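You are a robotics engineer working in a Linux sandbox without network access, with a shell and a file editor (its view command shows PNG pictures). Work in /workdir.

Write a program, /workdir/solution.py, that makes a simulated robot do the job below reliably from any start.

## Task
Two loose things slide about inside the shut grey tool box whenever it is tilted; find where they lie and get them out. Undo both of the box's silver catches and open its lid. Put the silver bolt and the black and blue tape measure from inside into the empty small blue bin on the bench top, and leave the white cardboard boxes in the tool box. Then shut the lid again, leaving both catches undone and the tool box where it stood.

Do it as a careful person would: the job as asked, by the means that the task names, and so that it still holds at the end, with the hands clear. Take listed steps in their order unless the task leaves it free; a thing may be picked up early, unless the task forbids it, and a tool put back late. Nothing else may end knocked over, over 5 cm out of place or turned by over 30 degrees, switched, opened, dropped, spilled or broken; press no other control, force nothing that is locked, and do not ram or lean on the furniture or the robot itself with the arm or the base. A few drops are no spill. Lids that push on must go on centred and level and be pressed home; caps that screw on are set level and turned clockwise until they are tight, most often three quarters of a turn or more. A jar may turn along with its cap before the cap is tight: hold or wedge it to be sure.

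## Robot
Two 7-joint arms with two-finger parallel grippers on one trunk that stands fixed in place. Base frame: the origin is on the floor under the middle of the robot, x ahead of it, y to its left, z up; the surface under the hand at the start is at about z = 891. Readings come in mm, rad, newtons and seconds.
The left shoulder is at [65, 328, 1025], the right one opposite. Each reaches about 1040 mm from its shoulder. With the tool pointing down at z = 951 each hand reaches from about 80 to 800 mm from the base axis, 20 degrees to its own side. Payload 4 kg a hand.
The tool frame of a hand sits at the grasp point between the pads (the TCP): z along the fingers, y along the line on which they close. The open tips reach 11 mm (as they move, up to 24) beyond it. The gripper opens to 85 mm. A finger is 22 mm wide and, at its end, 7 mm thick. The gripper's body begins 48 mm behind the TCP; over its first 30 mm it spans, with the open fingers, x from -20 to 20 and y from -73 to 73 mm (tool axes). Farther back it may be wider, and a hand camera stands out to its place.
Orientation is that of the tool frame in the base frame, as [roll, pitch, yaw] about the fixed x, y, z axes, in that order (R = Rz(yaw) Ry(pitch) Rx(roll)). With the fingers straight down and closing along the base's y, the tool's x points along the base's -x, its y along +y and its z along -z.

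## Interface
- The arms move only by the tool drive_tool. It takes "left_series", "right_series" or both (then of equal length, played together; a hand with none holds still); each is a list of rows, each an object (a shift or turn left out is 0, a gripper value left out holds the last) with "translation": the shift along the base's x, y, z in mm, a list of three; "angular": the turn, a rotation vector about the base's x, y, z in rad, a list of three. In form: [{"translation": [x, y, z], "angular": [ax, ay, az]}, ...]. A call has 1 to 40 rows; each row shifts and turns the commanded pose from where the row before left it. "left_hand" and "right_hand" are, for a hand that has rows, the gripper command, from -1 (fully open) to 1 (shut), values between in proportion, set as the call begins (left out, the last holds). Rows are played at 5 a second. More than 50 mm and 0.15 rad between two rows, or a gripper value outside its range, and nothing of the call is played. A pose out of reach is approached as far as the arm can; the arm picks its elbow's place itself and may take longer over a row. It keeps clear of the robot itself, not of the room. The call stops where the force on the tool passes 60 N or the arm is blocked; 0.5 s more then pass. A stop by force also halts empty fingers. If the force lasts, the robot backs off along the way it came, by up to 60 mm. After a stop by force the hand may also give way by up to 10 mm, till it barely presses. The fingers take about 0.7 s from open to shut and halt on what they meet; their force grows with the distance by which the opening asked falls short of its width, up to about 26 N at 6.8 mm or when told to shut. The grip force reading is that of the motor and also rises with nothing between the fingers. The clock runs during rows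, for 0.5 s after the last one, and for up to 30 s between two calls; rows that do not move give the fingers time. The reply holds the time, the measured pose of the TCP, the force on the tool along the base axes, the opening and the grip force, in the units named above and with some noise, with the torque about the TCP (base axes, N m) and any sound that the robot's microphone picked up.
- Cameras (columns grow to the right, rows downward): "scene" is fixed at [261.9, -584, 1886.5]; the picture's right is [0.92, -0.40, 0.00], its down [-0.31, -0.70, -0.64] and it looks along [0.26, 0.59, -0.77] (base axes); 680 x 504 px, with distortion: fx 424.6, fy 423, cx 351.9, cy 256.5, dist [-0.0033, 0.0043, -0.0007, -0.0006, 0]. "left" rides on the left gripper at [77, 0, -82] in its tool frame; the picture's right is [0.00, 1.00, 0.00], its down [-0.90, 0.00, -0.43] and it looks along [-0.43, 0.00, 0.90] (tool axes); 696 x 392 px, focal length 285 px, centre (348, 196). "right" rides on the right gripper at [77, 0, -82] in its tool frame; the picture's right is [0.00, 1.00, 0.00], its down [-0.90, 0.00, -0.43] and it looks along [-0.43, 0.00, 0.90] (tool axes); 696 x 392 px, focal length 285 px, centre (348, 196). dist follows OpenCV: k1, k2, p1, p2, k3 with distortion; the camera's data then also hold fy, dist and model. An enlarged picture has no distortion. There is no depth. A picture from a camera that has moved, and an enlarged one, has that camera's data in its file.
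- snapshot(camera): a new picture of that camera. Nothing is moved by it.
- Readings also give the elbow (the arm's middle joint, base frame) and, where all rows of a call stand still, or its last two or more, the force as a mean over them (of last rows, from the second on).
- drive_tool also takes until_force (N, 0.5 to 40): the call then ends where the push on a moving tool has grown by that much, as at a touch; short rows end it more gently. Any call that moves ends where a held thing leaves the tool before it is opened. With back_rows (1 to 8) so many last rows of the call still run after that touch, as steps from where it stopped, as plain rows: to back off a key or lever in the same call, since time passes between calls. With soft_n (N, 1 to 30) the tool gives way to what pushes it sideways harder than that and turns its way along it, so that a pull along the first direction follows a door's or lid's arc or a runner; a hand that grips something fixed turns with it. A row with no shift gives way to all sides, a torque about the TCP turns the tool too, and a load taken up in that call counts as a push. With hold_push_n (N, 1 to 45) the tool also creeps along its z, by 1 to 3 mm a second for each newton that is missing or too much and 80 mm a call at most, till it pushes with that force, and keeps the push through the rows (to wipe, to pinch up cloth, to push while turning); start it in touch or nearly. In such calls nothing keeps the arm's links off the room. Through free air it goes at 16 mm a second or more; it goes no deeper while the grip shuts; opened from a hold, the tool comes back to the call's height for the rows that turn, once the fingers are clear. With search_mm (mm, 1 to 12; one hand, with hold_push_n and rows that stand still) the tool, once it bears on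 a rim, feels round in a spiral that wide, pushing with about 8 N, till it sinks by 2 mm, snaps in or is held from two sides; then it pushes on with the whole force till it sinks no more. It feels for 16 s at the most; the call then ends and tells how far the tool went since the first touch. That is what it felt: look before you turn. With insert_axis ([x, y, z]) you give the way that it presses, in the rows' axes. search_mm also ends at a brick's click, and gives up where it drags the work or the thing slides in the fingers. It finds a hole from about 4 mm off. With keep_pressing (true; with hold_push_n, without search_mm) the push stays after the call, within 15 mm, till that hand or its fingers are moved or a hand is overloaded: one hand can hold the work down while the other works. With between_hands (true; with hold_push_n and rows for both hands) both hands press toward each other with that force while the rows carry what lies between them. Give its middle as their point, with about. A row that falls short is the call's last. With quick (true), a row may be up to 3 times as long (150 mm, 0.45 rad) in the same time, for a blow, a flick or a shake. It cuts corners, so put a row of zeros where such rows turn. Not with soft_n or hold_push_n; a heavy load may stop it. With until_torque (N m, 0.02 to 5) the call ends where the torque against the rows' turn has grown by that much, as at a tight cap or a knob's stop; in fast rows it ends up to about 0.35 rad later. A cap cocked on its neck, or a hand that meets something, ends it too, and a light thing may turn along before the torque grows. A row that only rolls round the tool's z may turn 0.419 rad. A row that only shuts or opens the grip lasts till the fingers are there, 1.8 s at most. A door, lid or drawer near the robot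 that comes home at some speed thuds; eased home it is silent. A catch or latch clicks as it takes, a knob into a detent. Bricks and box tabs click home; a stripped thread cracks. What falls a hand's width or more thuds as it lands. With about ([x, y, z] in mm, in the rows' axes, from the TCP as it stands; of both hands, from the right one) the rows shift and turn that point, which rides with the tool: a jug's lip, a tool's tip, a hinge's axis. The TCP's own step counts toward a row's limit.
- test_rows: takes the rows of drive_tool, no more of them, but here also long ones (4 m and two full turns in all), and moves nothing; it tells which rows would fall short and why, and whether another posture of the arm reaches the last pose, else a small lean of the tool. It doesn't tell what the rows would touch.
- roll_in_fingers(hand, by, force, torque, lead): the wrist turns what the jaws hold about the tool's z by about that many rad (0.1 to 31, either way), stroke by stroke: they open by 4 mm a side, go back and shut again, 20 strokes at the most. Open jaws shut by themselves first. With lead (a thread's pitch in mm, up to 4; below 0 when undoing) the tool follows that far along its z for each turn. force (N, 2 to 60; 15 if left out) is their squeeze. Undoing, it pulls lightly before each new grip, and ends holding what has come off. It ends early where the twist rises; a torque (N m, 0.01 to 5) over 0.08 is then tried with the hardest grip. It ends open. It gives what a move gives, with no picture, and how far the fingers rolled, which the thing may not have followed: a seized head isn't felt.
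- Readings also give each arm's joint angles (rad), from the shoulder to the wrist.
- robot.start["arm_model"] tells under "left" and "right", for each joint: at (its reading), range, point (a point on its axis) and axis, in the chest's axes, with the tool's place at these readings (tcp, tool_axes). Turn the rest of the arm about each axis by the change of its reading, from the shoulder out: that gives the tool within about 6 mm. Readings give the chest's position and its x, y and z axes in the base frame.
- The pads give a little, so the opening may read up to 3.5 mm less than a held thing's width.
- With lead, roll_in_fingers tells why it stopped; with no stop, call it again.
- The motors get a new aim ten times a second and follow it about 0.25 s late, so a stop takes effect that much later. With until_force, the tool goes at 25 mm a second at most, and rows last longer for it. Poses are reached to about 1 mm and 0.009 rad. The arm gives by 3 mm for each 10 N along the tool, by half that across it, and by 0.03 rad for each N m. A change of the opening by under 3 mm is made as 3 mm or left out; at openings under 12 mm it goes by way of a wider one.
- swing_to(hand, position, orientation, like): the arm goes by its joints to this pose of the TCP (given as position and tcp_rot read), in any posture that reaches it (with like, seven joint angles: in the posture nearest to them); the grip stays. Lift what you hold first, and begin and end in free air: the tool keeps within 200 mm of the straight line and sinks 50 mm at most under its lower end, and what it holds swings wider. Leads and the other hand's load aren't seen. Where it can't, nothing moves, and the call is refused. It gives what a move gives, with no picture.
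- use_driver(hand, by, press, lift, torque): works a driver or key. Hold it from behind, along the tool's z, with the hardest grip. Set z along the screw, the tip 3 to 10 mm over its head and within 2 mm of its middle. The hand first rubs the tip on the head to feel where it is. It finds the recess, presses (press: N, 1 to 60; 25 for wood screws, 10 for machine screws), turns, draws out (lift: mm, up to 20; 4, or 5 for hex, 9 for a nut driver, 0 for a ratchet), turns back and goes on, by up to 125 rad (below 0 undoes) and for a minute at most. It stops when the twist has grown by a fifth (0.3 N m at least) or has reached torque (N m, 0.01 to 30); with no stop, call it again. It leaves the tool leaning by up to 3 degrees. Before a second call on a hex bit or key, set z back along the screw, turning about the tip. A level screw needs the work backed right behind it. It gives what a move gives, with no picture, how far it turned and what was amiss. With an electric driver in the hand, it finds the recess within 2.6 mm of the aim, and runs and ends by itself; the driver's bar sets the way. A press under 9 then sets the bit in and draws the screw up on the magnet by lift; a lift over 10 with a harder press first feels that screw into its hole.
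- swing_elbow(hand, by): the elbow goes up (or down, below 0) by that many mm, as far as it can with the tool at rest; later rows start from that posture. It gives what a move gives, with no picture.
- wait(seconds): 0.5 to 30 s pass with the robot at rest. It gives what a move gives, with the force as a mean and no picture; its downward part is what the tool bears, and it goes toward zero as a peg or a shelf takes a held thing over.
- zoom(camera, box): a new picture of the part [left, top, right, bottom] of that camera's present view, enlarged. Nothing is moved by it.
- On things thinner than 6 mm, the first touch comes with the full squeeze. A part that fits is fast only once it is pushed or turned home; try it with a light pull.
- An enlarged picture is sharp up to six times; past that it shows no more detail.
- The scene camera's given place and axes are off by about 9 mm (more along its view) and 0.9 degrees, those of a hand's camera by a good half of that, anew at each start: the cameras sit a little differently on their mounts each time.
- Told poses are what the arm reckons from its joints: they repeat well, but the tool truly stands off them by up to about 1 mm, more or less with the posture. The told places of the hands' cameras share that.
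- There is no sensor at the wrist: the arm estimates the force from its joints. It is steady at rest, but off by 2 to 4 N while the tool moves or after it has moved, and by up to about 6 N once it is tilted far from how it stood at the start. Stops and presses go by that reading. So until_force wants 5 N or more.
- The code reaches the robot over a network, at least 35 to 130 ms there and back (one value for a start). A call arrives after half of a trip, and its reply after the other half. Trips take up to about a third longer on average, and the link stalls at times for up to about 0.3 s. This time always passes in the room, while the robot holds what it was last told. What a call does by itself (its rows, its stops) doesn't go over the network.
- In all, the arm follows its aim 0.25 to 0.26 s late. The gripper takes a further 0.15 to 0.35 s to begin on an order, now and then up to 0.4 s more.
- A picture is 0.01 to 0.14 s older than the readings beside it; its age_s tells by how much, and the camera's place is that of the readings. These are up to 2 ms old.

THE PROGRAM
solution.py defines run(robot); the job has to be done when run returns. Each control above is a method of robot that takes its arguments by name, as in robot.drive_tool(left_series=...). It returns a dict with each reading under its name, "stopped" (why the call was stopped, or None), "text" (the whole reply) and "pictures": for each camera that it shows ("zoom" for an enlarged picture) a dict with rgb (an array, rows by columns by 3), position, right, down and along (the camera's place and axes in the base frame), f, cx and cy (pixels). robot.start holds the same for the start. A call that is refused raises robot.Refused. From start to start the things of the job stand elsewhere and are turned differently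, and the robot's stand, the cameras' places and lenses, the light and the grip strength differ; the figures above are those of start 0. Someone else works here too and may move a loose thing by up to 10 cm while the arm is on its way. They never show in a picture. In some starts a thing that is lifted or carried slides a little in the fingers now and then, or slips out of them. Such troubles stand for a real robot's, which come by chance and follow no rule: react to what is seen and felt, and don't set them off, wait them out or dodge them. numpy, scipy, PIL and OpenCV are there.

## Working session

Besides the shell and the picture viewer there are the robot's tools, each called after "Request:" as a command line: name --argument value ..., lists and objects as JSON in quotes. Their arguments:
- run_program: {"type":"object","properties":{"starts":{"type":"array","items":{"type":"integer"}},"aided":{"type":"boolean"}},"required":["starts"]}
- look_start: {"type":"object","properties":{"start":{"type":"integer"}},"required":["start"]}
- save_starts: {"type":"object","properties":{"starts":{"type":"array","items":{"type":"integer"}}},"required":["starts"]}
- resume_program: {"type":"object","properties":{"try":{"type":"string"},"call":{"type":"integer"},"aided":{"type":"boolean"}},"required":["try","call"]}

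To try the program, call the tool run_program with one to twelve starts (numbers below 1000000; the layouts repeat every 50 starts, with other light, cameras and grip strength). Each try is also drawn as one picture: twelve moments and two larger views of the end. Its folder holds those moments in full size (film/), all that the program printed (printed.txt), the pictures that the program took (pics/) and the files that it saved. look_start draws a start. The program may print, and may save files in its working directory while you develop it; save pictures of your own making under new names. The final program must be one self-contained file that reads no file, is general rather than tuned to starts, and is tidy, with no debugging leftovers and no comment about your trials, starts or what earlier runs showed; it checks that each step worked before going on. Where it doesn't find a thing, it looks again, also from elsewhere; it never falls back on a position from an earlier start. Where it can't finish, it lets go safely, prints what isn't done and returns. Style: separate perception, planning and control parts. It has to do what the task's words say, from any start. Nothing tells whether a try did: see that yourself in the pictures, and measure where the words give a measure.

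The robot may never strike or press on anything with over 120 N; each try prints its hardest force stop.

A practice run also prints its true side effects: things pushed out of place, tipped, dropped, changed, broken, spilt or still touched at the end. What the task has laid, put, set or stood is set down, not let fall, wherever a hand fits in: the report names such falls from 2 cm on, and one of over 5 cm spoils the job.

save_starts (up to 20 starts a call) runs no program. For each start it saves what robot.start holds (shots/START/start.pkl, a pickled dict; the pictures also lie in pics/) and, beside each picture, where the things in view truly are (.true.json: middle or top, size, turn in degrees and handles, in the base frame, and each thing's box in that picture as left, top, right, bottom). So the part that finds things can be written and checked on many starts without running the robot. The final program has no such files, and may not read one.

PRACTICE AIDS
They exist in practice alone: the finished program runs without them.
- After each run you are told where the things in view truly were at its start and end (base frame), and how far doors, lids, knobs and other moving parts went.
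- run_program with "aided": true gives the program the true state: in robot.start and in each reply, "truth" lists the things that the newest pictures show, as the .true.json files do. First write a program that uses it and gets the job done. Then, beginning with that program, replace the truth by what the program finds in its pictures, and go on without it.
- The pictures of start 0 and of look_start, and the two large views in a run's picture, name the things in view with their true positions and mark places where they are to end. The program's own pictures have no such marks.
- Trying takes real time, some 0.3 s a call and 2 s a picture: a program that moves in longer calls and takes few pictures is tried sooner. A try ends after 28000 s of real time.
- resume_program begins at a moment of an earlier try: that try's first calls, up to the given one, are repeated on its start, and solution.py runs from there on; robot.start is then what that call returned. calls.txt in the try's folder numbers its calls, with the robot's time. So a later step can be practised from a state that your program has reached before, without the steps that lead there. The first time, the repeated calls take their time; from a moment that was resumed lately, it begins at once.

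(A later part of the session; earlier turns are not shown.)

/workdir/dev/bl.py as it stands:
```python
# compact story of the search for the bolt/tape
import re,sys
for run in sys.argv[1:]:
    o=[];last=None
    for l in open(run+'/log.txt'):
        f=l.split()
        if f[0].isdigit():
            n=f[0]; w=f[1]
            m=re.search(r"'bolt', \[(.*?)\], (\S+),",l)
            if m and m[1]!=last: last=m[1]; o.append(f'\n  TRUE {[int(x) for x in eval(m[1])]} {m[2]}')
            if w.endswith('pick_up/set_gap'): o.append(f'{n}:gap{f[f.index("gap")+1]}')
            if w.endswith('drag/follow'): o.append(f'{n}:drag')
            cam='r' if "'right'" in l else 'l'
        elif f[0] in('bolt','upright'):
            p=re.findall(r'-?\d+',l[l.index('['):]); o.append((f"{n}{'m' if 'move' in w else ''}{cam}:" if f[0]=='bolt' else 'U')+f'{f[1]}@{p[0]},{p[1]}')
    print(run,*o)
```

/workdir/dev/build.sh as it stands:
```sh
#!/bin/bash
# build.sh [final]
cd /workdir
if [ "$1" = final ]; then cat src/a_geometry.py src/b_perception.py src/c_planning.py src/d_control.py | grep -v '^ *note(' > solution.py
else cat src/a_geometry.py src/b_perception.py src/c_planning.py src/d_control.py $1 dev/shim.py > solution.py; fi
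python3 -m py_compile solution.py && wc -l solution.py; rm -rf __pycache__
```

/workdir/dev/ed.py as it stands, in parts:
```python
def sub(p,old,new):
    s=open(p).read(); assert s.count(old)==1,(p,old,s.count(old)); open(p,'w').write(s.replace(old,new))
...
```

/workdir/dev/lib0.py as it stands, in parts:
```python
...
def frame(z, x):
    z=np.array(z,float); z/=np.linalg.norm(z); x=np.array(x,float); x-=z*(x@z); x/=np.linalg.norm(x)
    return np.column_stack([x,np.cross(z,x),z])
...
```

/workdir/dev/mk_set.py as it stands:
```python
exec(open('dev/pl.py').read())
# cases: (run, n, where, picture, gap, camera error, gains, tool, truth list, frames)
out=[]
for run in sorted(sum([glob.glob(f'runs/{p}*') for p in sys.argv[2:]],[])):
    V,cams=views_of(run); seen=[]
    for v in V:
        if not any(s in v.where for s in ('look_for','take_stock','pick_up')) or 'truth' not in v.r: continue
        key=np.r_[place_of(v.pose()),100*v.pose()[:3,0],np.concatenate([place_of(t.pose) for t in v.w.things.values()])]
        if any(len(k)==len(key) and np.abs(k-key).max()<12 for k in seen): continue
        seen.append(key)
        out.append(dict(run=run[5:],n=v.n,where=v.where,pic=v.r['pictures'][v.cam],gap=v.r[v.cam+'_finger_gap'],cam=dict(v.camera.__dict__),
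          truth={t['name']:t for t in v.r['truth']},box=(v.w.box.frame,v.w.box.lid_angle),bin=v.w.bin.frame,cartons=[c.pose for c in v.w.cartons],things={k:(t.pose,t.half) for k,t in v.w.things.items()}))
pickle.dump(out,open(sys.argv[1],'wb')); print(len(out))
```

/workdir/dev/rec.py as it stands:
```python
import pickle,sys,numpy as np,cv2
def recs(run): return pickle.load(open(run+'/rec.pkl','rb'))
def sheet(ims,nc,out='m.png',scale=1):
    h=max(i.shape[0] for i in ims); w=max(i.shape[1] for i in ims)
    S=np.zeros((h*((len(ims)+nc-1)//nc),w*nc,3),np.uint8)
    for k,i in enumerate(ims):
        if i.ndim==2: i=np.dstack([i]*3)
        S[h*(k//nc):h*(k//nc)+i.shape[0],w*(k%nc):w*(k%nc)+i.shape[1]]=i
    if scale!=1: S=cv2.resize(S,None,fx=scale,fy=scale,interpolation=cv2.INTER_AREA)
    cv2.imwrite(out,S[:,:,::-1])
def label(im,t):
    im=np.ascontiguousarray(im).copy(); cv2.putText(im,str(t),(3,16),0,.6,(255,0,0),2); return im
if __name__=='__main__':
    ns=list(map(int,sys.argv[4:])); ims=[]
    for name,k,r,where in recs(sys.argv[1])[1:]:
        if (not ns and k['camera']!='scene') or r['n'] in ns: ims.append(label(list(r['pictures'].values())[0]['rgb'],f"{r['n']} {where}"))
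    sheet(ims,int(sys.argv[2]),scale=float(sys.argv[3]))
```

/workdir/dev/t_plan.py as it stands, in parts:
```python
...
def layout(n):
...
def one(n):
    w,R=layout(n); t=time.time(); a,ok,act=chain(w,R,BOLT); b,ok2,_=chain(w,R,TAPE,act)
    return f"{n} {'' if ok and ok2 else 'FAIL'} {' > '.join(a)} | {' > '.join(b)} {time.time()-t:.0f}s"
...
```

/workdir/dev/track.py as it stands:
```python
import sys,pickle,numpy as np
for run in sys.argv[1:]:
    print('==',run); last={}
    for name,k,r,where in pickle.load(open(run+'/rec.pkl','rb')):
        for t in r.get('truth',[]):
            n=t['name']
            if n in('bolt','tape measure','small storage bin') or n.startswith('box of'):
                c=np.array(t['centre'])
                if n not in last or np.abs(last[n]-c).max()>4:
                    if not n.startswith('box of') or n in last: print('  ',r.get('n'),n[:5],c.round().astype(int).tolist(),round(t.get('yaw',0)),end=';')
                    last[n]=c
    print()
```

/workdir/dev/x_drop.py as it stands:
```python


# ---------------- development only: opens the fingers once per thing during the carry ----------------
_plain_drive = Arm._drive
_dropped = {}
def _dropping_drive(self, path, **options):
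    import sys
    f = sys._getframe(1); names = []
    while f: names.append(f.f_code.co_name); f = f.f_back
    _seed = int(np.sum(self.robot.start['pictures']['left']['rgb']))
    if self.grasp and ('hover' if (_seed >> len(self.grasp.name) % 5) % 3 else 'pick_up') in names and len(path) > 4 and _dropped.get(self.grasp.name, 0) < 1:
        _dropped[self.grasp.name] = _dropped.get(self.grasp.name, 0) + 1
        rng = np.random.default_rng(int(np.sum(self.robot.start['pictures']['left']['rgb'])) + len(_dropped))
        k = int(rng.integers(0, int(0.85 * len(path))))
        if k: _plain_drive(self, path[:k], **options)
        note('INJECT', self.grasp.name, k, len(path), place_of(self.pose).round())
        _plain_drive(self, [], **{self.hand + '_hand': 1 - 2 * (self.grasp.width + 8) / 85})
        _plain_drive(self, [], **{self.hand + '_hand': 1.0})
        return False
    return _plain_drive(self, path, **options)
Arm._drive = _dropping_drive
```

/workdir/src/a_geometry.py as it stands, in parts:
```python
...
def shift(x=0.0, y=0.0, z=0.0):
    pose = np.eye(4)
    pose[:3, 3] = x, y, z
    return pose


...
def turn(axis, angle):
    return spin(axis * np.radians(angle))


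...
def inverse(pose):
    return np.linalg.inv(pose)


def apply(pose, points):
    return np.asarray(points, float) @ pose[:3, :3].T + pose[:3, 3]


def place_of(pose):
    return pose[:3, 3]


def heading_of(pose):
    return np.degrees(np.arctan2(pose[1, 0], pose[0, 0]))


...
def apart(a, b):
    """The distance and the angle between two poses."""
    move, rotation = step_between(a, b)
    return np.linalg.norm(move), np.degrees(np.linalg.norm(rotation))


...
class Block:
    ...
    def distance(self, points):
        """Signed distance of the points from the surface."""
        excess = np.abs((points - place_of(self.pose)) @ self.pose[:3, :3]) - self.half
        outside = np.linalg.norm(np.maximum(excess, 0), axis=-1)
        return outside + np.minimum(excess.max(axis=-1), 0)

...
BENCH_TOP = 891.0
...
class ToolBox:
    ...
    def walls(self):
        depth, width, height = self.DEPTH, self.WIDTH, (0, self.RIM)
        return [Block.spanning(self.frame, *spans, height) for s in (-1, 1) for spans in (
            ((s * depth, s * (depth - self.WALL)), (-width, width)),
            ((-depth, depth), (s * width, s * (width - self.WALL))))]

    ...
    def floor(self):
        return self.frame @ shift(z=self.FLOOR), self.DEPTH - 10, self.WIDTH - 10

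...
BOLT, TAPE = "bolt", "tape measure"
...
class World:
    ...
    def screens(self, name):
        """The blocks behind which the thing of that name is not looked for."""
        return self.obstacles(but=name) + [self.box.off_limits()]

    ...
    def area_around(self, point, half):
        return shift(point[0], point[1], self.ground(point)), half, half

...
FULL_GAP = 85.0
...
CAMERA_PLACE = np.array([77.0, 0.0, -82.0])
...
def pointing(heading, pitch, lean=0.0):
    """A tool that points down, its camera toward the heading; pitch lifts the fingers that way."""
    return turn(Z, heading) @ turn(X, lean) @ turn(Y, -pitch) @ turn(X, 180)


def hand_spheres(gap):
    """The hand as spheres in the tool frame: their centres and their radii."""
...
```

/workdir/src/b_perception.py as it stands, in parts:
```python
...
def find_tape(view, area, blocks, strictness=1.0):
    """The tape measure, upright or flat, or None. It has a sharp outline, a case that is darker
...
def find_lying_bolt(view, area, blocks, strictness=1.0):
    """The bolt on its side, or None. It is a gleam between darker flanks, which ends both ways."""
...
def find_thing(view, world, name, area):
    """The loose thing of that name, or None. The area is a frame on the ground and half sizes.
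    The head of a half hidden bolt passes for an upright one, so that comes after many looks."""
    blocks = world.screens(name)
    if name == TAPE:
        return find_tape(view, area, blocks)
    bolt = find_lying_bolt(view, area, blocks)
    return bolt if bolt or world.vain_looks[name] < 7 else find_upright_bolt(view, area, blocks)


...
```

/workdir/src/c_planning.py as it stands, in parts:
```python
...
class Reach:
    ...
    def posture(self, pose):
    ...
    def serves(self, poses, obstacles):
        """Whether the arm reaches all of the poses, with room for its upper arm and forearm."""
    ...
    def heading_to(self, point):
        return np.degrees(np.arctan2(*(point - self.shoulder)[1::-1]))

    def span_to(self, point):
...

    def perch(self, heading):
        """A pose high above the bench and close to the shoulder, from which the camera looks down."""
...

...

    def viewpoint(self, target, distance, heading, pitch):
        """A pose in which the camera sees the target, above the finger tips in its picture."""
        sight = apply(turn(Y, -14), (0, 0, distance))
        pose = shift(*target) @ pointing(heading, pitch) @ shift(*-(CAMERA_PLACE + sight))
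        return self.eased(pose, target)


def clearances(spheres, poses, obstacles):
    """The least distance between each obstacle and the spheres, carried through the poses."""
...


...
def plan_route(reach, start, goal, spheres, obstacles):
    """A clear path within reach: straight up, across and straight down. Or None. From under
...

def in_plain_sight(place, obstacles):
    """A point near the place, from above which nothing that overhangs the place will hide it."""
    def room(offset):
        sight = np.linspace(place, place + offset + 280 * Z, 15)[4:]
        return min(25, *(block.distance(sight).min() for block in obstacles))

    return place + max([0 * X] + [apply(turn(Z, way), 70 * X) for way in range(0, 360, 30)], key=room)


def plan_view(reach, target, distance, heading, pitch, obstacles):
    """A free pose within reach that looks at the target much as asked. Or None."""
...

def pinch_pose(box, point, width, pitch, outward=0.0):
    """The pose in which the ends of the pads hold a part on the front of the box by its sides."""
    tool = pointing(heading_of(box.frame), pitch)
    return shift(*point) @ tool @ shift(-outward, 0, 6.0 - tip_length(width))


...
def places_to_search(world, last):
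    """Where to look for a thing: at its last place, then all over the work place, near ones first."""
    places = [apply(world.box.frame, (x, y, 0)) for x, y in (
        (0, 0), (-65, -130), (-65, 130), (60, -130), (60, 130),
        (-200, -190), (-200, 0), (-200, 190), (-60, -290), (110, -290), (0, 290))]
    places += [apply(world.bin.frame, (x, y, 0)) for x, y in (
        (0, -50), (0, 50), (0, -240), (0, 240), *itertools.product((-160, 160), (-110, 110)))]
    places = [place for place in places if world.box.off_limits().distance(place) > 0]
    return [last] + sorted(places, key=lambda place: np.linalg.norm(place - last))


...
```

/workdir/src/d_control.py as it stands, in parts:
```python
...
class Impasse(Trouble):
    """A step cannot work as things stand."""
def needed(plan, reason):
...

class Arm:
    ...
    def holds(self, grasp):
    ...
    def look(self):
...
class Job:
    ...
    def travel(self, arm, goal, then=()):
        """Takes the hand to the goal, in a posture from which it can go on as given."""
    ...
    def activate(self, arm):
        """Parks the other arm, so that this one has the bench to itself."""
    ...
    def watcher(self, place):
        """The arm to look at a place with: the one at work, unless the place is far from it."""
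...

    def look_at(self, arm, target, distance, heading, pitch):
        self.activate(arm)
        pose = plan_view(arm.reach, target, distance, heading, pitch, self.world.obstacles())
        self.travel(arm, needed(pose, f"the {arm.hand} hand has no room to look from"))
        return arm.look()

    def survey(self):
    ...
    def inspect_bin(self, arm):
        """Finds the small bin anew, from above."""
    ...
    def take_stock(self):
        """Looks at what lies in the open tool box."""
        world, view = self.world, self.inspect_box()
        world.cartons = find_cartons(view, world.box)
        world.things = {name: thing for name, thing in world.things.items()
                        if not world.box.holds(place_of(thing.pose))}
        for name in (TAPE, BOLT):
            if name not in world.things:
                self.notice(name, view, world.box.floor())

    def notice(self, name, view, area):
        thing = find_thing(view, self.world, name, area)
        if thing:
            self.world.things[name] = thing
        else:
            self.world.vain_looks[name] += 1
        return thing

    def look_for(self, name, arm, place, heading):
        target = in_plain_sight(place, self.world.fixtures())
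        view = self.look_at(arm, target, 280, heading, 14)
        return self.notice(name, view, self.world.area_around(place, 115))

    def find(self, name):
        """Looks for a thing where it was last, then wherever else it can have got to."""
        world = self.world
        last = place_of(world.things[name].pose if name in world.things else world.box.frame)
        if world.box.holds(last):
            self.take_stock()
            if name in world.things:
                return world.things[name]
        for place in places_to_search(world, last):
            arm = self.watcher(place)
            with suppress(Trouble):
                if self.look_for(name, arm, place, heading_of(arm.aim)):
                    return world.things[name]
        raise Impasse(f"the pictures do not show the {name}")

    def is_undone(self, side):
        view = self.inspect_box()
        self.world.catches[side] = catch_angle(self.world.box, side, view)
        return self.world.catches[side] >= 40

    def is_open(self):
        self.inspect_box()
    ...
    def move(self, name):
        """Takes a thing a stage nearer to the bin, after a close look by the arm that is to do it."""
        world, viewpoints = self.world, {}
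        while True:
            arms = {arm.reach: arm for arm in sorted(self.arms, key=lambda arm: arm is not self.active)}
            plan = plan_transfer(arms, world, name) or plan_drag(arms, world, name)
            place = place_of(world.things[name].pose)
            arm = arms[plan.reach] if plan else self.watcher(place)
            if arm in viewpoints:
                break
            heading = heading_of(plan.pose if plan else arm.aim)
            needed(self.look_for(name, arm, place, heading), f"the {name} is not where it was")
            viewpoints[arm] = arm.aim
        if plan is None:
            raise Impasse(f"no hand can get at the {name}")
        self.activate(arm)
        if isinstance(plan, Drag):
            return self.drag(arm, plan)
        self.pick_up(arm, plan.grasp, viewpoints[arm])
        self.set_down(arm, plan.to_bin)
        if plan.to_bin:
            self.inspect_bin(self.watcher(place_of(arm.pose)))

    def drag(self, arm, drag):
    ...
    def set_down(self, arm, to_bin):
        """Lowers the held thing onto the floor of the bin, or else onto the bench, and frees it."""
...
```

View /workdir/m.png

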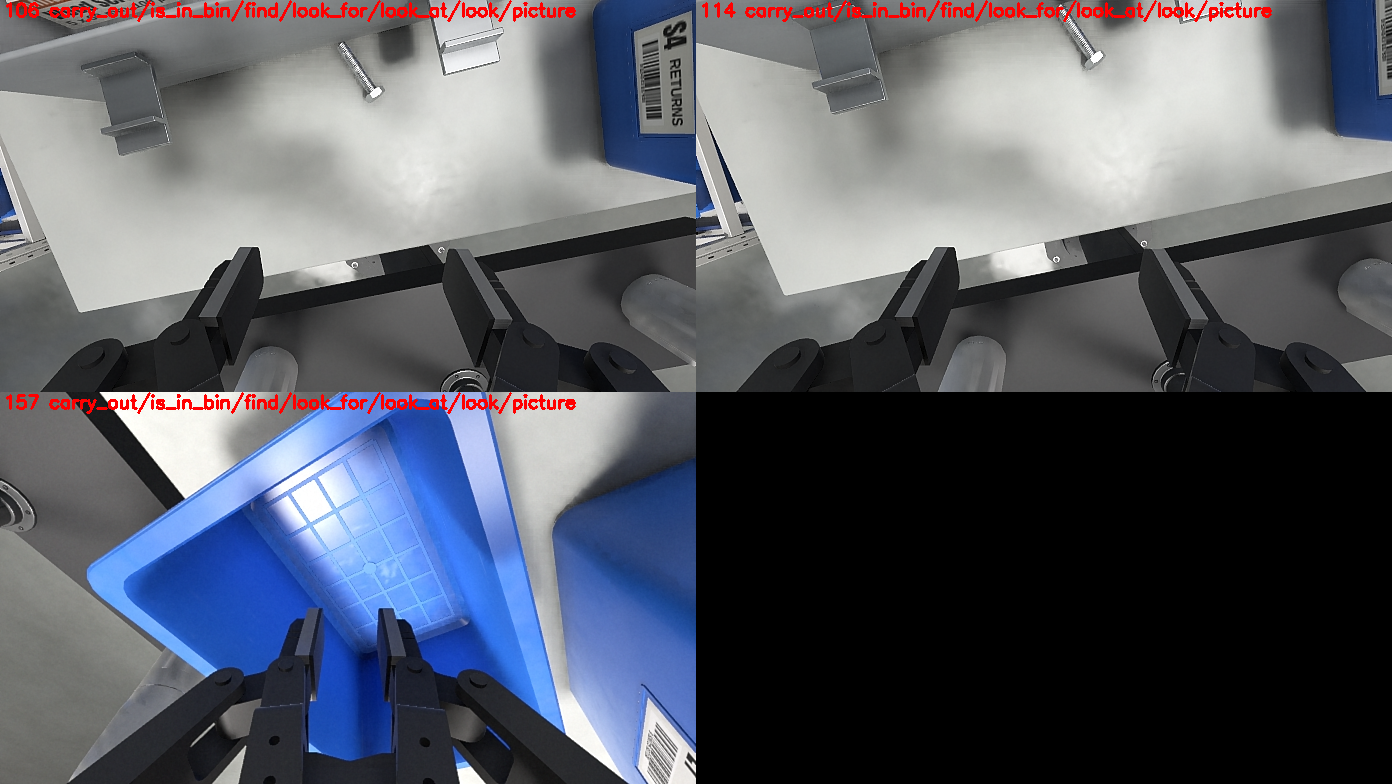

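```bash
cd /workdir && export OMP_NUM_THREADS=1 OPENBLAS_NUM_THREADS=1 && python3 dev/rec.py runs/028_start677 2 1 96 100 141 && python3 dev/bl.py runs/028_start677 runs/028_start635 | cut -c1-900; python3 dev/track.py runs/028_start677; cat dev/pl.py dev/cases.py dev/show_case.py
```

```text
runs/028_start677 
  TRUE [318, 601, 904] -45.0 74l:0.84@317,606 78ml:1.32@314,604 79:gap42.2 83ml:1.04@314,605 85:gap9.6 
  TRUE [163, 368, 896] 14.0 96l:0.64@166,370 100l:0.63@166,369 104l:0.43@445,601 108l:0.3@241,497 112l:0.18@358,224 117l:0.28@352,493 121l:0.42@356,691 125l:0.41@417,631 U0.22@413,597 129l:0.45@143,721 U0.17@96,703 133l:0.2@71,540 U0.1@94,641 136l:0.3@452,552 U0.14@452,557 141l:0.87@484,123 150:gap64.0 156:gap32.0 166:gap64.0 172:gap32.0 190:gap64.4 197:gap32.0 227:gap64.0 233:gap32.0
runs/028_start635 
  TRUE [600, 200, 904] -90.0 63l:0.87@600,203 67ml:1.19@600,203 68:gap41.9 72ml:0.88@600,220 74:gap9.5 
  TRUE [464, 152, 897] 96.0 82l:0.67@464,157 86l:0.72@465,158 90l:0.32@499,86 94l:0.43@600,172 98l:0.25@475,148 102l:0.29@529,436 105l:0.46@655,73 109l:0.2@404,95 U0.29@554,112 113l:0.21@566,-149 U0.1@579,-84 117l:0.21@454,548 U0.14@482,398 120l:0.34@638,369 U0.16@646,352 124l:0.26@598,-146 U0.09@593,-89 128l:0.44@523,579 U0.15@560,554 132l:0.26@589,-195 U0.12@584,-89 136l:0.51@458,-246 U0.27@373,-234 140l:0.45@377,-318 U0.27@463,-356 147r:0.53@451,-312 U0.17@456,-315 151r:0.16@478,-375 U0.17@284,-385 155r:0.19@509,249 U0.12@574,289 159r:0.14@444,172 U0.07@486,366 163r:0.35@500,84 U0.17@509,67 167r:0.49@627,176 U0.24@576,313 171r:0.58@468,146 U0.34@460,127 178l:0.43@562,412 U0.15@554,434 182l:0.36@660,84 U0.15@652,67 186l:0.24@393,-78 U0.11@404,-70 190l:0.22@574,-99 U0.11@584,-83 194l:0.2@401,329 U0.11@482,376 198l:0.45@691,412 U0.34@624,279 202l:0.33@651,68 U0.3@648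,74 206l:0.39@545,557
== runs/028_start677
   None small [530, 126, 966] 37;   70 bolt [318, 601, 904] -45;   70 tape  [253, 666, 928] -45;   96 bolt [163, 368, 896] 14;   112 small [613, 79, 966] 37;   161 tape  [255, 658, 928] -42;   182 tape  [191, 460, 924] -84;   203 tape  [560, 92, 1103] 135;   206 tape  [464, 105, 1223] 143;   214 tape  [450, 328, 924] -135;   238 tape  [633, 59, 1093] 127;   243 tape  [631, 57, 928] 126;
import sys,pickle,glob,time; sys.path.insert(0,'dev')
from rec import *
import os
for f in ['a_geometry']+[os.path.basename(x)[:-3] for x in sorted(glob.glob('src/b*.py'))]+['c_planning']: exec(compile(open(f'src/{f}.py').read(),f'src/{f}.py','exec'))
_s=open('dev/stub.py').read(); exec(_s[_s.index('def stub_update'):])
np.set_printoptions(precision=2,suppress=True,linewidth=200)
def toolpose(r,h):
    p=shift(*r[h+'_position']); p[:3,:3]=Rotation.from_euler('xyz',r[h+'_tcp_rot']).as_matrix(); return p
note=lambda *a:None
def views_of(run,ncal=3):
    import copy
    R=recs(run); st=R[0][2]; cams={}; out=[]; w=World()
    for c in('left','right'):
        cams[c]=Camera(st['pictures'][c],toolpose(st,c)); rs=[r for n,k,r,_ in R[1:] if k['camera']==c and r[c+'_finger_gap']>84][:ncal] or [st]
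        if not calibrate(cams[c],[r['pictures'][c] for r in rs],rs[-1][c+'_finger_gap']): print('cal?',run,c)
    for name,k,r,where in R:
        if 'truth' in r: stub_update(w,r)
        if name=='start' or k['camera']=='scene': continue
        c=k['camera']
        v=View(r['pictures'][c],cams[c],hand_hulls(r[c+'_finger_gap'])); v.n=r['n']; v.cam=c; v.where=where; v.w=copy.deepcopy(w); v.r=r; out.append(v)
    return out,cams
def draw(v,edges,im=None,col=(255,0,0),k=1):
    im=cv2.resize(v.rgb,None,fx=k,fy=k).clip(0,255).astype(np.uint8) if im is None else im
    for a,b in (v.project(edges)+.5)*k-.5: cv2.line(im,tuple((a*16).astype(int)),tuple(((a+b)*8).astype(int)),col,1,cv2.LINE_AA,4)
    return im
def err(a,b):
    d=inverse(b)@a; return np.array([d[0,3],d[1,3],(heading_of(d)+90)%180-90])
RUNS=sorted(glob.glob('runs/011*'))+['runs/010_start0','runs/010_start20']
def load_case(c):
    cam=Camera.__new__(Camera); cam.__dict__.update(c['cam']); v=View(c['pic'],cam,hand_hulls(c['gap']))
    w=World(); w.box=ToolBox(*c['box']); w.bin=Bin(c['bin']); w.crate=Crate(w.box.frame@planar(272,-570,90))
    w.cartons=[Block(p,CARTON_HALF) for p in c['cartons']]; w.things={k:Block(*t) for k,t in c['things'].items() if k in c['truth']}
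    if 'take_stock' in c['where']: area=w.box.floor()
    else:
        P=v.pose(); d=v.tool[:3,:3]@apply(turn(Y,-14),(0,0,1)) if 'look_for' in c['where'] else v.tool[:3,2]
        o=place_of(P) if 'look_for' in c['where'] else place_of(v.tool)
        p=o+d*(905-o[2])/d[2]; area=w.area_around(p,115 if 'look_for' in c['where'] else 60)
    return v,w,area
exec(open('dev/pl.py').read()); exec(open('dev/cases.py').read())
C={(c['run'].split('start')[0][:3]+':'+c['run'].split('start')[1]+':'+str(c['n'])):c for c in pickle.load(open(sys.argv[1],'rb'))}
ims=[]
for key in sys.argv[3:]:
    c=C[':'.join(key.split(':')[:3])]; v,w,area=load_case(c); name=TAPE if sys.argv[2]=='tape' else BOLT
    p=np.array(c['truth'][name]['centre']) if key.count(':')==2 else np.array([*map(float,key.split(':')[3:]),900])
    P=Plane(*w.area_around(p,90),0,0.75); pts=P.points+(30 if name==TAPE else 7)*Z
    im=sample(v.rgb,v.project(pts)).clip(0,255); im=(255*(im/255)**.7)
    seen=P.layer([v],30 if name==TAPE else 7,lambda rgb:1+0*rgb[...,0],w.obstacles(but=name))>0
    im[cv2.morphologyEx(seen.astype(np.uint8),cv2.MORPH_GRADIENT,np.ones((2,2)))>0]=(255,255,0)
    ims.append(label(im.astype(np.uint8),key[1:12]))
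sheet(ims,5)
```

View /workdir/m.png

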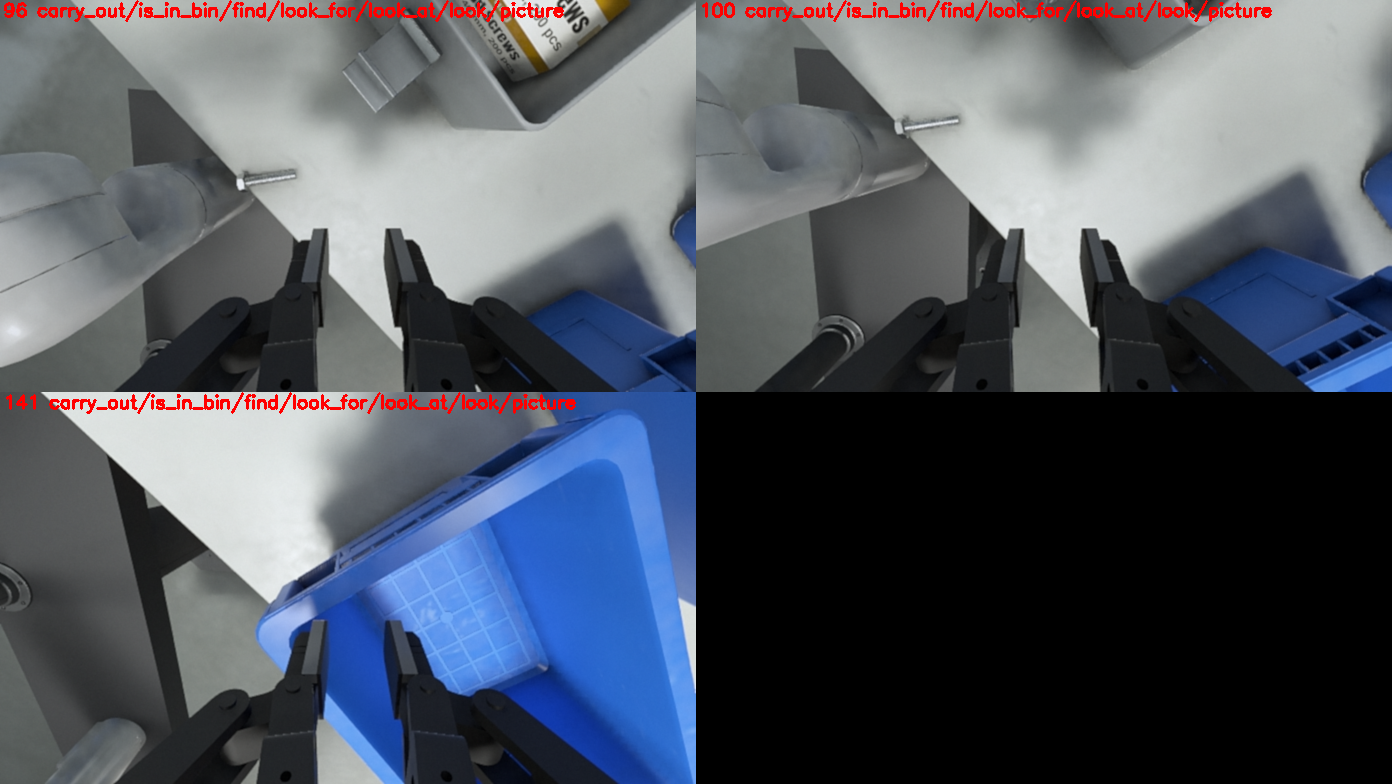

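```bash
cd /workdir && export OMP_NUM_THREADS=1 OPENBLAS_NUM_THREADS=1 && ls dev/*.pkl && python3 dev/mk_set.py dev/set28.pkl 028 027 && time python3 dev/t_find.py dev/set.pkl,dev/set19.pkl,dev/set22.pkl,dev/set23.pkl,dev/set28.pkl bolt 45 | cut -c1-2500; ls runs/027_start601
```

```text
dev/mounts.pkl
dev/open.pkl
dev/set.pkl
dev/set19.pkl
dev/set22.pkl
dev/set23.pkl
dev/setb.pkl
dev/tape_res.pkl
374
556 pos [0.33 0.61 0.84 1.15 1.36] err [ 3.45 10.9  20.79] 875 neg [0.4  0.53 0.6  0.92]
0.33 028:640:189 look True 3.8 -2
0.45 023:547:333 look True 11.6 51
0.47 023:547:329 look True 13.2 -33
0.48 023:547:88 look True 87.0 -3
0.53 023:547:84 look True 15.1 -33
0.57 028:636:105 look True 1.0 4
0.57 028:636:148 close True 3.8 -2
0.59 023:547:108 look True 14.2 78
0.59 023:547:128 look True 11.7 66
0.59 023:547:325 look True 10.6 60
0.61 018:217:120 look True 82.0 48
0.61 028:677:182 look True 3.6 1
0.62 018:215:109 look True 6.2 -12
0.62 023:547:103 look True 14.7 -36
0.62 023:547:211 look True 10.8 60
0.62 023:547:418 look True 12.6 54
0.63 023:547:341 look True 9.2 36
0.63 023:547:414 look True 13.5 81
0.64 023:547:410 look True 10.7 60
0.64 028:677:189 look True 4.5 -5
0.66 018:211:60 stock True 2.0 4
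0.67 028:677:100 look True 5.1 -2
0.69 016:20:100 close True 18.0 -3
0.69 028:636:96 look True 1.2 1
0.7 023:547:215 look True 8.9 48
0.71 028:677:96 look True 3.9 -2
0.72 022:422:78 stock True 0.6 -2
0.72 028:636:63 stock True 3.8 3
0.73 028:634:82 stock True 4.3 -3
0.74 021:329:61 stock True 5.2 3
0.75 021:221:79 stock True 3.8 2
0.75 027:609:63 stock True 3.5 3
0.76 021:307:93 close True 3.3 0
0.76 023:547:124 look True 3.2 33
0.76 028:640:245 look True 3.8 4
0.79 018:215:78 stock True 4.3 4
0.79 023:547:96 look True 10.9 39
0.8 016:112:60 stock True 4.0 -3
0.8 016:161:60 stock True 4.0 -3
0.8 021:305:61 stock True 5.3 3
0.8 027:630:63 stock True 4.5 3
0.81 019:329:60 stock True 4.0 3
0.82 015:87:60 stock True 5.3 -3
0.82 021:329:104 close True 17.8 -15
0.82 028:635:72 close True 20.1 3
0.83 028:644:73 close True 21.5 3
0.84 018:223:78 stock True 8.4 4
0.84 028:636:76 close True 11.0 3
0.85 018:218:67 close True 20.0 0
0.88 018:207:67 close True 18.7 0
0.88 021:305:69 close True 20.9 3
0.88 028:640:74 close True 19.4 3
0.89 027:602:73 close True 20.7 3
0.89 028:632:101 close True 21.3 -1
0.9 018:204:67 close True 21.2 3
0.9 018:223:60 stock True 9.1 3
0.9 021:307:70 close True 20.1 3
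0.9 022:417:69 close True 23.3 3
0.9 023:524:74 close True 21.1 0
0.91 015:98:67 close True 21.5 0
0.91 018:214:67 close True 19.9 3
0.91 023:547:74 close True 23.4 3
0.92 022:417:166 look True 13.5 -2
0.92 027:609:73 close True 20.8 3
0.92 027:613:88 close True 23.8 3
0.93 015:66:67 close True 20.5 3
0.93 022:418:69 close True 20.6 0
0.93 028:632:73 close True 18.4 3
0.94 016:79:67 close True 19.5 3
0.95 015:120:67 close True 18.8 0
0.95 019:329:87 close True 20.3 3
0.97 022:418:86 close True 14.1 0
0.98 027:626:73 close True 8.9 0
0.99 018:217:67 close True 19.5 3
1.0 018:217:85 close True 16.6 3
1.02 023:541:73 close True 10.6 3
1.02 028:649:90 close True 19.2 -1
1.03 028:634:73 close True 11.0 3
1.04 022:415:69 close True 19.1 3
1.04 023:539:73 close True 11.2 3
1.05 019:304:69 close True 18.3 3
1.05 021:304:71 close True 19.3 3
1.06 028:644:91 close True 11.7 -3
1.06 028:646:92 close True 11.3 5
1.07 022:414:69 close True 20.6 3
1.07 028:646:74 close True 12.4 3
1.09 023:528:73 close True 10.7 3
1.09 027:602:89 close True 10.9 0
1.09 028:635:310 look True 8.2 -3
1.1 027:603:73 close True 10.3 3
1.11 015:87:67 close True 10.0 3
1.11 027:625:73 close True 9.6 3
1.11 027:631:73 close True 8.8 3
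1.12 018:215:67 close True 15.4 3
1.13 023:506:74 close True 12.3 3
1.13 027:630:73 close True 11.3 3
1.13 028:649:72 close True 12.6 3
1.14 016:112:67 close True 12.6 3
1.2 018:221:67 close True 9.8 0
1.22 015:51:78 close True 8.2 3
1.23 021:221:72 close True 9.2 3
0.92 028:640:157:395:-172 look; 0.72 027:602:133:297:-379 look; 0.71 028:632:118:440:-206 look; 0.71 018:215:141:501:-311 look; 0.7 027:616:89:498:-430 look; 0.69 018:210:146:390:-292 look; 0.68 023:547:239:418:-126 look; 0.67 018:217:99:312:-249 look; 0.66 028:635:214:414:-169 look; 0.66 023:528:89:407:-399 look; 0.64 027:613:111:553:182 look; 0.64 023:547:223:413:-89 look; 0.62 028:640:221:399:-247 look; 0.62 022:415:100:486:-262 look; 0.61 028:649:110:511:87 stock; 0.61 018:217:120:316:-247 look; 0.6 028:636:168:510:87 stock; 0.6 027:625:93:510:38 stock; 0.6 027:601:93:512:-458 look; 0.6 023:547:177:460:-274 look; 0.6 023:541:89:469:-404 look; 0.6 022:417:100:295:-222 look; 0.6 022:400:128:561:-12 stock; 0.6 015:56:108:416:-420 look; 0.59 028:635:379:660:88 look; 0.59 022:417:120:462:37 stock; 0.59 022:411:101:345:-335 look; 0.59 016:20:114:743:-245 look; 0.58 028:635:217:404:-205 look; 0.58 023:506:120:560:-12 stock; 0.58 018:217:102:465:37 stock; 0.58 016:119:84:511:-12 stock; 0.58 016:112:113:306:-496 look; 0.57 027:616:92:560:88 stock; 0.57 022:417:61:461:37 stock; 0.57 022:417:103:462:37 stock; 0.57 021:312:87:460:37 stock; 0.57 019:337:88:461:-12 stock; 0.57 019:327:113:563:24 look; 0.56 027:626:92:373:-280 look; 0.56 027:625:90:391:-278 look; 0.56 022:422:87:742:61 look; 0.56 022:411:78:510:88 stock; 0.56 021:307:115:551:127 look; 0.56 019:327:92:333:457 stock
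calls.txt
film
film.png
log.txt
pics
printed.txt
rec.pkl
solution.py
real	5m43.134s
user	11m4.900s
sys	0m5.713s
```

```bash
cd /workdir && cp -r src old/src_028 && cat dev/ed.py && cat > /tmp/e.py <<'EOF'
exec(open('dev/ed.py').read())
sub(b,'''    """The loose thing of that name, or None. The area is a frame on the ground and half sizes.
    The head of a half hidden bolt passes for an upright one, so that comes after many looks."""
    blocks = world.screens(name)
    if name == TAPE:
        return find_tape(view, area, blocks)
    bolt = find_lying_bolt(view, area, blocks)
''','''    """The loose thing of that name, or None. The area is a frame on the ground and half sizes.
    On the bare bench, little else looks like the bolt. The head of a half hidden bolt passes for
    an upright one, so that comes after many looks."""
    blocks, is_on_bench = world.screens(name), place_of(area[0])[2] < BENCH_TOP + 1
    if name == TAPE:
        return find_tape(view, area, blocks)
    bolt = find_lying_bolt(view, area, blocks, strictness=0.78 if is_on_bench else 1.0)
''')
sub(c,'''    def viewpoint(self, target, distance, heading, pitch):''','''    def viewpoint(self, target, distance, attitude):''')
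sub(c,'''shift(*target) @ pointing(heading, pitch) @ shift(*-(CAMERA_PLACE + sight))''','''shift(*target) @ attitude @ shift(*-(CAMERA_PLACE + sight))''')
s=open(c).read()
old=s[s.index('def in_plain_sight'):s.index('def pinch_pose')]
sub(c,old,'''def plan_view(reach, target, distance, heading, pitch, obstacles, slant=shift()):
    """A free pose within reach that looks at the target much as asked. Or None."""
    spheres = hand_spheres(FULL_GAP)
    roll = (heading - reach.heading_to(target) + 180) % 360 - 180
    for unroll, farther, tilt in itertools.product((0, 0.3, 0.6, 1), (0, 50, 110), (0, -12, 12, -24)):
        attitude = slant @ pointing(heading - unroll * roll, pitch + tilt)
        pose = reach.viewpoint(target, distance + farther, attitude)
        if (reach.serves([pose], obstacles) and abs(reach.posture(pose)[6]) < 2.1
                and clearances(spheres, [pose], obstacles).min() > 20):
            return pose
    return None


def plan_close_view(reach, place, heading, obstacles, present):
    """A pose that looks down on the place, as steeply as it can past what overhangs it, and from
    elsewhere than the present pose. Or None."""
    def merit(pose):
        eye = apply(pose, CAMERA_PLACE)
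        sight = np.linspace(place, eye, 15)[4:]
        room = min(25, *(block.distance(sight).min() for block in obstacles))
        is_new = np.linalg.norm(eye - apply(present, CAMERA_PLACE)) > 50
        return room + 20 * is_new - np.linalg.norm(eye - place - 280 * Z) / 20

    slants = [turn(apply(turn(Z, way), X), angle) for angle in (15, 30) for way in range(0, 360, 45)]
    poses = [plan_view(reach, place, 280, heading, 14, obstacles, slant) for slant in [shift()] + slants]
    return max((pose for pose in poses if pose is not None), key=merit, default=None)


''')
sub(c,'''        (0, 0), (-65, -130), (-65, 130), (60, -130), (60, 130),
''','''        (0, 0), (-65, -130), (-65, 130), (60, -130), (60, 130), (-135, -110), (-135, 110),
''')
sub(d,'''    def look_at(self, arm, target, distance, heading, pitch):
        self.activate(arm)
        pose = plan_view(arm.reach, target, distance, heading, pitch, self.world.obstacles())
        self.travel(arm, needed(pose, f"the {arm.hand} hand has no room to look from"))
        return arm.look()
''','''    def look_from(self, arm, pose):
        self.activate(arm)
        self.travel(arm, needed(pose, f"the {arm.hand} hand has no room to look from"))
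        return arm.look()

    def look_at(self, arm, target, distance, heading, pitch):
        obstacles = self.world.obstacles()
        return self.look_from(arm, plan_view(arm.reach, target, distance, heading, pitch, obstacles))
''')
s=open(d).read()
old=s[s.index('        for name in (TAPE, BOLT):\n            if name not in world.things:'):s.index('    def is_undone')]
sub(d,old,'''        for name in (TAPE, BOLT):
            thing = world.things.get(name) or find_thing(view, world, name, world.box.floor())
            if thing:
                world.things[name] = thing

    def look_for(self, name, arm, place, heading):
        """The thing, if it is near the place; or None. Unless it is just where it was thought
        to be, two looks from different sides have to agree, since a glare can pass for it in one."""
        world, expected = self.world, self.world.things.get(name)
        for _ in range(3):
            view = self.look_from(arm, plan_close_view(arm.reach, place, heading, world.obstacles(), arm.aim))
            thing = find_thing(view, world, name, world.area_around(place, 115))
            if not thing:
                break
            if expected and apart(thing.pose, expected.pose)[0] < 15:
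                world.things[name] = thing
                return thing
            expected, place = thing, place_of(thing.pose)
        world.vain_looks[name] += 1
        return None

    def find(self, name):
        """Looks for a thing where it was last, then wherever else it can have got to."""
        world = self.world
        last = world.things.get(name, world.box.walls()[0])
        if name not in world.things or world.box.holds(place_of(last.pose)):
            self.take_stock()
            if name in world.things:
                return world.things[name]
        self.inspect_bin(self.watcher(place_of(world.bin.frame)))
        for place in places_to_search(world, place_of(last.pose)):
            arm = self.watcher(place)
            with suppress(Trouble):
                if self.look_for(name, arm, place, heading_of(arm.aim)):
                    return world.things[name]
        raise Impasse(f"the pictures do not show the {name}")

''')
sub(d,'''        self.set_down(arm, plan.to_bin)
        if plan.to_bin:
            self.inspect_bin(self.watcher(place_of(arm.pose)))
''','''        self.set_down(arm, plan.to_bin)
''')
sub(d,'''        last = world.things.get(name, world.box.walls()[0])
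        if name not in world.things or world.box.holds(place_of(last.pose)):
''','''        last = world.things.get(name)
        if last is None or world.box.holds(place_of(last.pose)):
''')
sub(d,'''places_to_search(world, place_of(last.pose)):''','''places_to_search(world, place_of(last.pose if last else world.box.frame)):''')
EOF
python3 /tmp/e.py && dev/build.sh && grep -n "in_plain_sight\|viewpoint(\|notice" -r src dev/*.py | cut -c1-150; cat dev/t_plan.py; cat dev/t_drop.py
```

```text
def sub(p,old,new):
    s=open(p).read(); assert s.count(old)==1,(p,old,s.count(old)); open(p,'w').write(s.replace(old,new))
a='src/a_geometry.py'; b='src/b_perception.py'; c='src/c_planning.py'; d='src/d_control.py'
1955 solution.py
src/c_planning.py:106:    def viewpoint(self, target, distance, attitude):
src/c_planning.py:208:        pose = reach.viewpoint(target, distance + farther, attitude)
exec(open('dev/pl.py').read())
import json
def layout(n):
    st=pickle.load(open(f'shots/{n}/start.pkl','rb')); w=World()
    for f in glob.glob(f'shots/{n}/pics/*.true.json'):
        T=json.load(open(f)); T=T if isinstance(T,list) else T['things']
        stub_update(w,{'truth':T})
    w.crate=Crate(w.box.frame@planar(272,-570,92)); w.box.lid_angle=105
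    f=w.box.frame
    w.cartons=[Block(f@planar(4,-136,0,30),CARTON_HALF),Block(f@planar(0,136,0,30),CARTON_HALF)]
    w.things={BOLT:Block(f@planar(0,-50,-90,12.5),BOLT_LYING),TAPE:Block(f@planar(0,42,90,37.5),TAPE_UPRIGHT)}
    return w,[Reach(st,h) for h in('left','right')]
def desc(w,R,t):
    if t is None: return 'NONE'
    tilt=np.degrees(np.arccos(-t.pose[2,2]))
    if isinstance(t,Drag): return f"{'LR'[R.index(t.reach)]} drag t{tilt:.0f} {(t.slide@w.box.frame[:3,:3])[:2].round()}"
    g=t.grasp
    o=f"{'LR'[R.index(t.reach)]} c{g.cost:.0f} t{tilt:.0f}"
    if w.box.holds(place_of(w.things[g.name].pose)):
        ob=w.obstacles(but=g.name); l=plan_lift(t.reach,g,ob); p=plan_way_out(t.reach,w.box,l,laden(g.width,g),ob)
        goal,_=plan_set_down(t.reach,g,spots_in(w.bin) if t.to_bin else spots_between(w),ob)
        o+=' NOWAY' if p is None else '' if plan_route(t.reach,p[-1],way_down(t.reach,goal)[0],laden(g.width,g),ob) else ' STUCK'
    return o+('' if t.to_bin else ' bench')
def chain(w,R,name,act=0):
    out=[]
    for k in range(5):
        rs=[R[act],R[1-act]]; t=plan_transfer(rs,w,name) or plan_drag(rs,w,name); out.append(desc(w,R,t))
        if t is None: return out,False,act
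        act=R.index(t.reach)
        if isinstance(t,Drag): w.things[name].pose=shift(*t.slide)@w.things[name].pose; continue
        goal,_=plan_set_down(t.reach,t.grasp,spots_in(w.bin) if t.to_bin else spots_between(w),w.obstacles(but=name)); h=goal@t.grasp.load.pose
        w.things[name]=Block(planar(*place_of(h)[:2],heading_of(h),w.ground(place_of(h))+t.grasp.load.half[2]),t.grasp.load.half)
        if t.to_bin: return out,True,act
    return out,False,act
def one(n):
    w,R=layout(n); t=time.time(); a,ok,act=chain(w,R,BOLT); b,ok2,_=chain(w,R,TAPE,act)
    return f"{n} {'' if ok and ok2 else 'FAIL'} {' > '.join(a)} | {' > '.join(b)} {time.time()-t:.0f}s"
if __name__=='__main__':
    from multiprocessing import Pool
    cv2.setNumThreads(1)
    with Pool(2) as p:
        for o in p.imap(one,range(50)): print(o,end=' ## ')
__name__='x'
exec(open('dev/t_plan.py').read())
__name__='__main__'
def trial(seed):
    rng=np.random.default_rng(seed); n=int(rng.integers(50)); w,R=layout(n); kind=seed%3; zone=(seed//3)%2
    name=BOLT if kind==0 else TAPE; half=(BOLT_LYING,TAPE_UPRIGHT,TAPE_FLAT)[kind]
    if name==TAPE: w.things[BOLT]=Block(w.bin.frame@planar(0,rng.choice([-45,45]),90,12.5),BOLT_LYING)
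    while True:
        x,y=(rng.uniform(-100,100),rng.uniform(-190,190)) if zone==0 else (rng.uniform(-290,60),rng.uniform(-480,-20))
        p=apply(w.box.frame,(x,y,0))
        if w.box.holds(p)!=(zone==0) or w.bin.holds(p): continue
        h=rng.uniform(0,180); blk=Block(planar(*p[:2],heading_of(w.box.frame)+h,w.ground(p)+half[2]),half)
        pts=apply(blk.pose,np.array(list(itertools.product((-1,-.5,0,.5,1),(-1,0,1),(-1,0,1))))*half)
        if min(b.distance(pts).min() for b in w.obstacles(but=name))>0 and all(w.box.holds(q)==(zone==0) for q in pts): break
    w.things[name]=blk; t=time.time(); out,ok,_=chain(w,R,name)
    return seed,n,kind,zone,round(x),round(y),round(h),ok,out,round(time.time()-t)
from multiprocessing import Pool
cv2.setNumThreads(1)
with Pool(2) as p: res=p.map(trial,range(int(sys.argv[1])),4)
for kind in range(3):
    for zone in range(2):
        r=[q for q in res if q[2]==kind and q[3]==zone]
        print(('bolt','upright','flat')[kind],('box','bench')[zone],sum(q[7] for q in r),'/',len(r),'drags',sum('drag' in str(q[8]) for q in r),'stuck',sum('STUCK' in str(q[8]) for q in r),'tmax',max(q[9] for q in r))
        for q in r:
            if not q[7]: print('    ',q[0],'L',q[1],q[4:7],q[8])
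```

```bash
cd /workdir && export OMP_NUM_THREADS=1 OPENBLAS_NUM_THREADS=1 && cat > dev/t_view.py <<'EOF'
__name__='x'
exec(open('dev/t_plan.py').read())
for n in (0,7,13,20,27,35,40):
    w,R=layout(n); o=[]; tm=0
    for place in places_to_search(w,place_of(w.things[BOLT].pose)):
        r=min(R,key=lambda r:max(800,r.span_to(place))-(r is R[0])); t=time.time()
        p=plan_close_view(r,place,r.heading_to(place),w.obstacles(),r.perch(0)); tm=max(tm,time.time()-t)
        q=apply(inverse(w.box.frame),place)
        if p is None: o.append('%d,%d:NONE'%tuple(q[:2])); continue
        e=(apply(p,CAMERA_PLACE)-place)@w.box.frame[:3,:3]
        ok=plan_route(r,r.perch(0),p,hand_spheres(85),w.obstacles()) is not None
        o.append('%d,%d'%tuple(q[:2])+'LR'[R.index(r)]+('' if np.linalg.norm(e-280*Z)<10 else ':%d,%d,%d'%tuple(e))+('' if ok else ' NOROUTE'))
    print(n,round(tm,1),*o)
EOF
python3 dev/t_view.py
```

```text
0 0.9 0,-50L 0,0L:0,-72,270 60,-130L -65,-130L -135,-110L:0,-139,242 60,130L -65,130L -200,0L -135,110L:0,-139,242 -200,-190L -60,-290L -158,-248L 110,-290R:9,21,279 -200,190L -5,-386R:-67,-10,322 0,290L -168,-438L -173,-537R -16,-606R:-67,14,322 -183,-727R
7 0.4 0,-50L 0,0L:0,-72,270 60,-130L -65,-130L -135,-110L:0,-139,242 60,130L -65,130L -200,0L -135,110L:0,-139,242 -200,-190L -60,-290L -196,-203L 110,-290L -31,-327L:10,-10,279 -200,190L 0,290L -189,-393L -186,-492L -24,-547R:-68,2,322 -179,-682R
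13 0.5 0,-50L 0,0L:0,-72,270 60,-130L -65,-130L -135,-110L:0,-139,242 60,130L -65,130L -200,0L -135,110L:0,-139,242 -200,-190L -60,-290L 110,-290L -200,190L -85,-373L:0,0,330 0,290L -280,-306L -215,-485L -10,-580R:-68,0,322 -180,-578L -115,-757R
20 0.7 0,-49L 0,0L:0,-72,270 60,-129L -64,-130L -134,-110L:-139,0,242 60,129L -64,130L -199,0L -134,110L:0,-140,242 -199,-189L -59,-290R:-34,14,327 -67,-300R:-32,14,328 110,-290L:-62,44,269 -242,-191L -199,190L 0,290L -219,-379R -41,-518R:-76,71,312 -207,-478R -184,-667R:-66,75,314
27 1.0 0,-50L 0,0L:0,-72,270 60,-130L -65,-129L -135,-110L:0,-139,242 59,129L -65,130L -200,0L -135,109L:0,140,242 -200,-190L -60,-290L 110,-290L -153,-297L -200,190L 0,290L -12,-448L:-60,60,318 -179,-485L -193,-584L -43,-666L:-51,51,270 -219,-772L
35 0.5 0,-50L 0,0L:0,-72,270 60,-130L -65,-130L -135,-110L:0,-139,242 60,130L -65,130L -200,0L -135,110L:0,140,242 -200,-190L -137,-254L -60,-290L 110,-290L -200,190L 0,290L 0,-408L:-60,60,318 -167,-442L -182,-541L -34,-625R:-68,6,322 -212,-729R
40 0.9 0,-50L 0,0L:0,-72,270 60,-130L -65,-130L -135,-110L:0,-139,242 60,130L -65,130L -200,0L -135,110L:0,-139,242 -185,-159L -17,-278L:23,-20,278 -200,-190L -60,-290L:31,-29,276 110,-290R:33,30,276 -200,190L 0,290L -172,-349L -165,-448L -1,-497R:-68,2,322 -152,-638R
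```

```bash
cd /workdir && dev/build.sh dev/x_drop.py
```

```text
1976 solution.py
```

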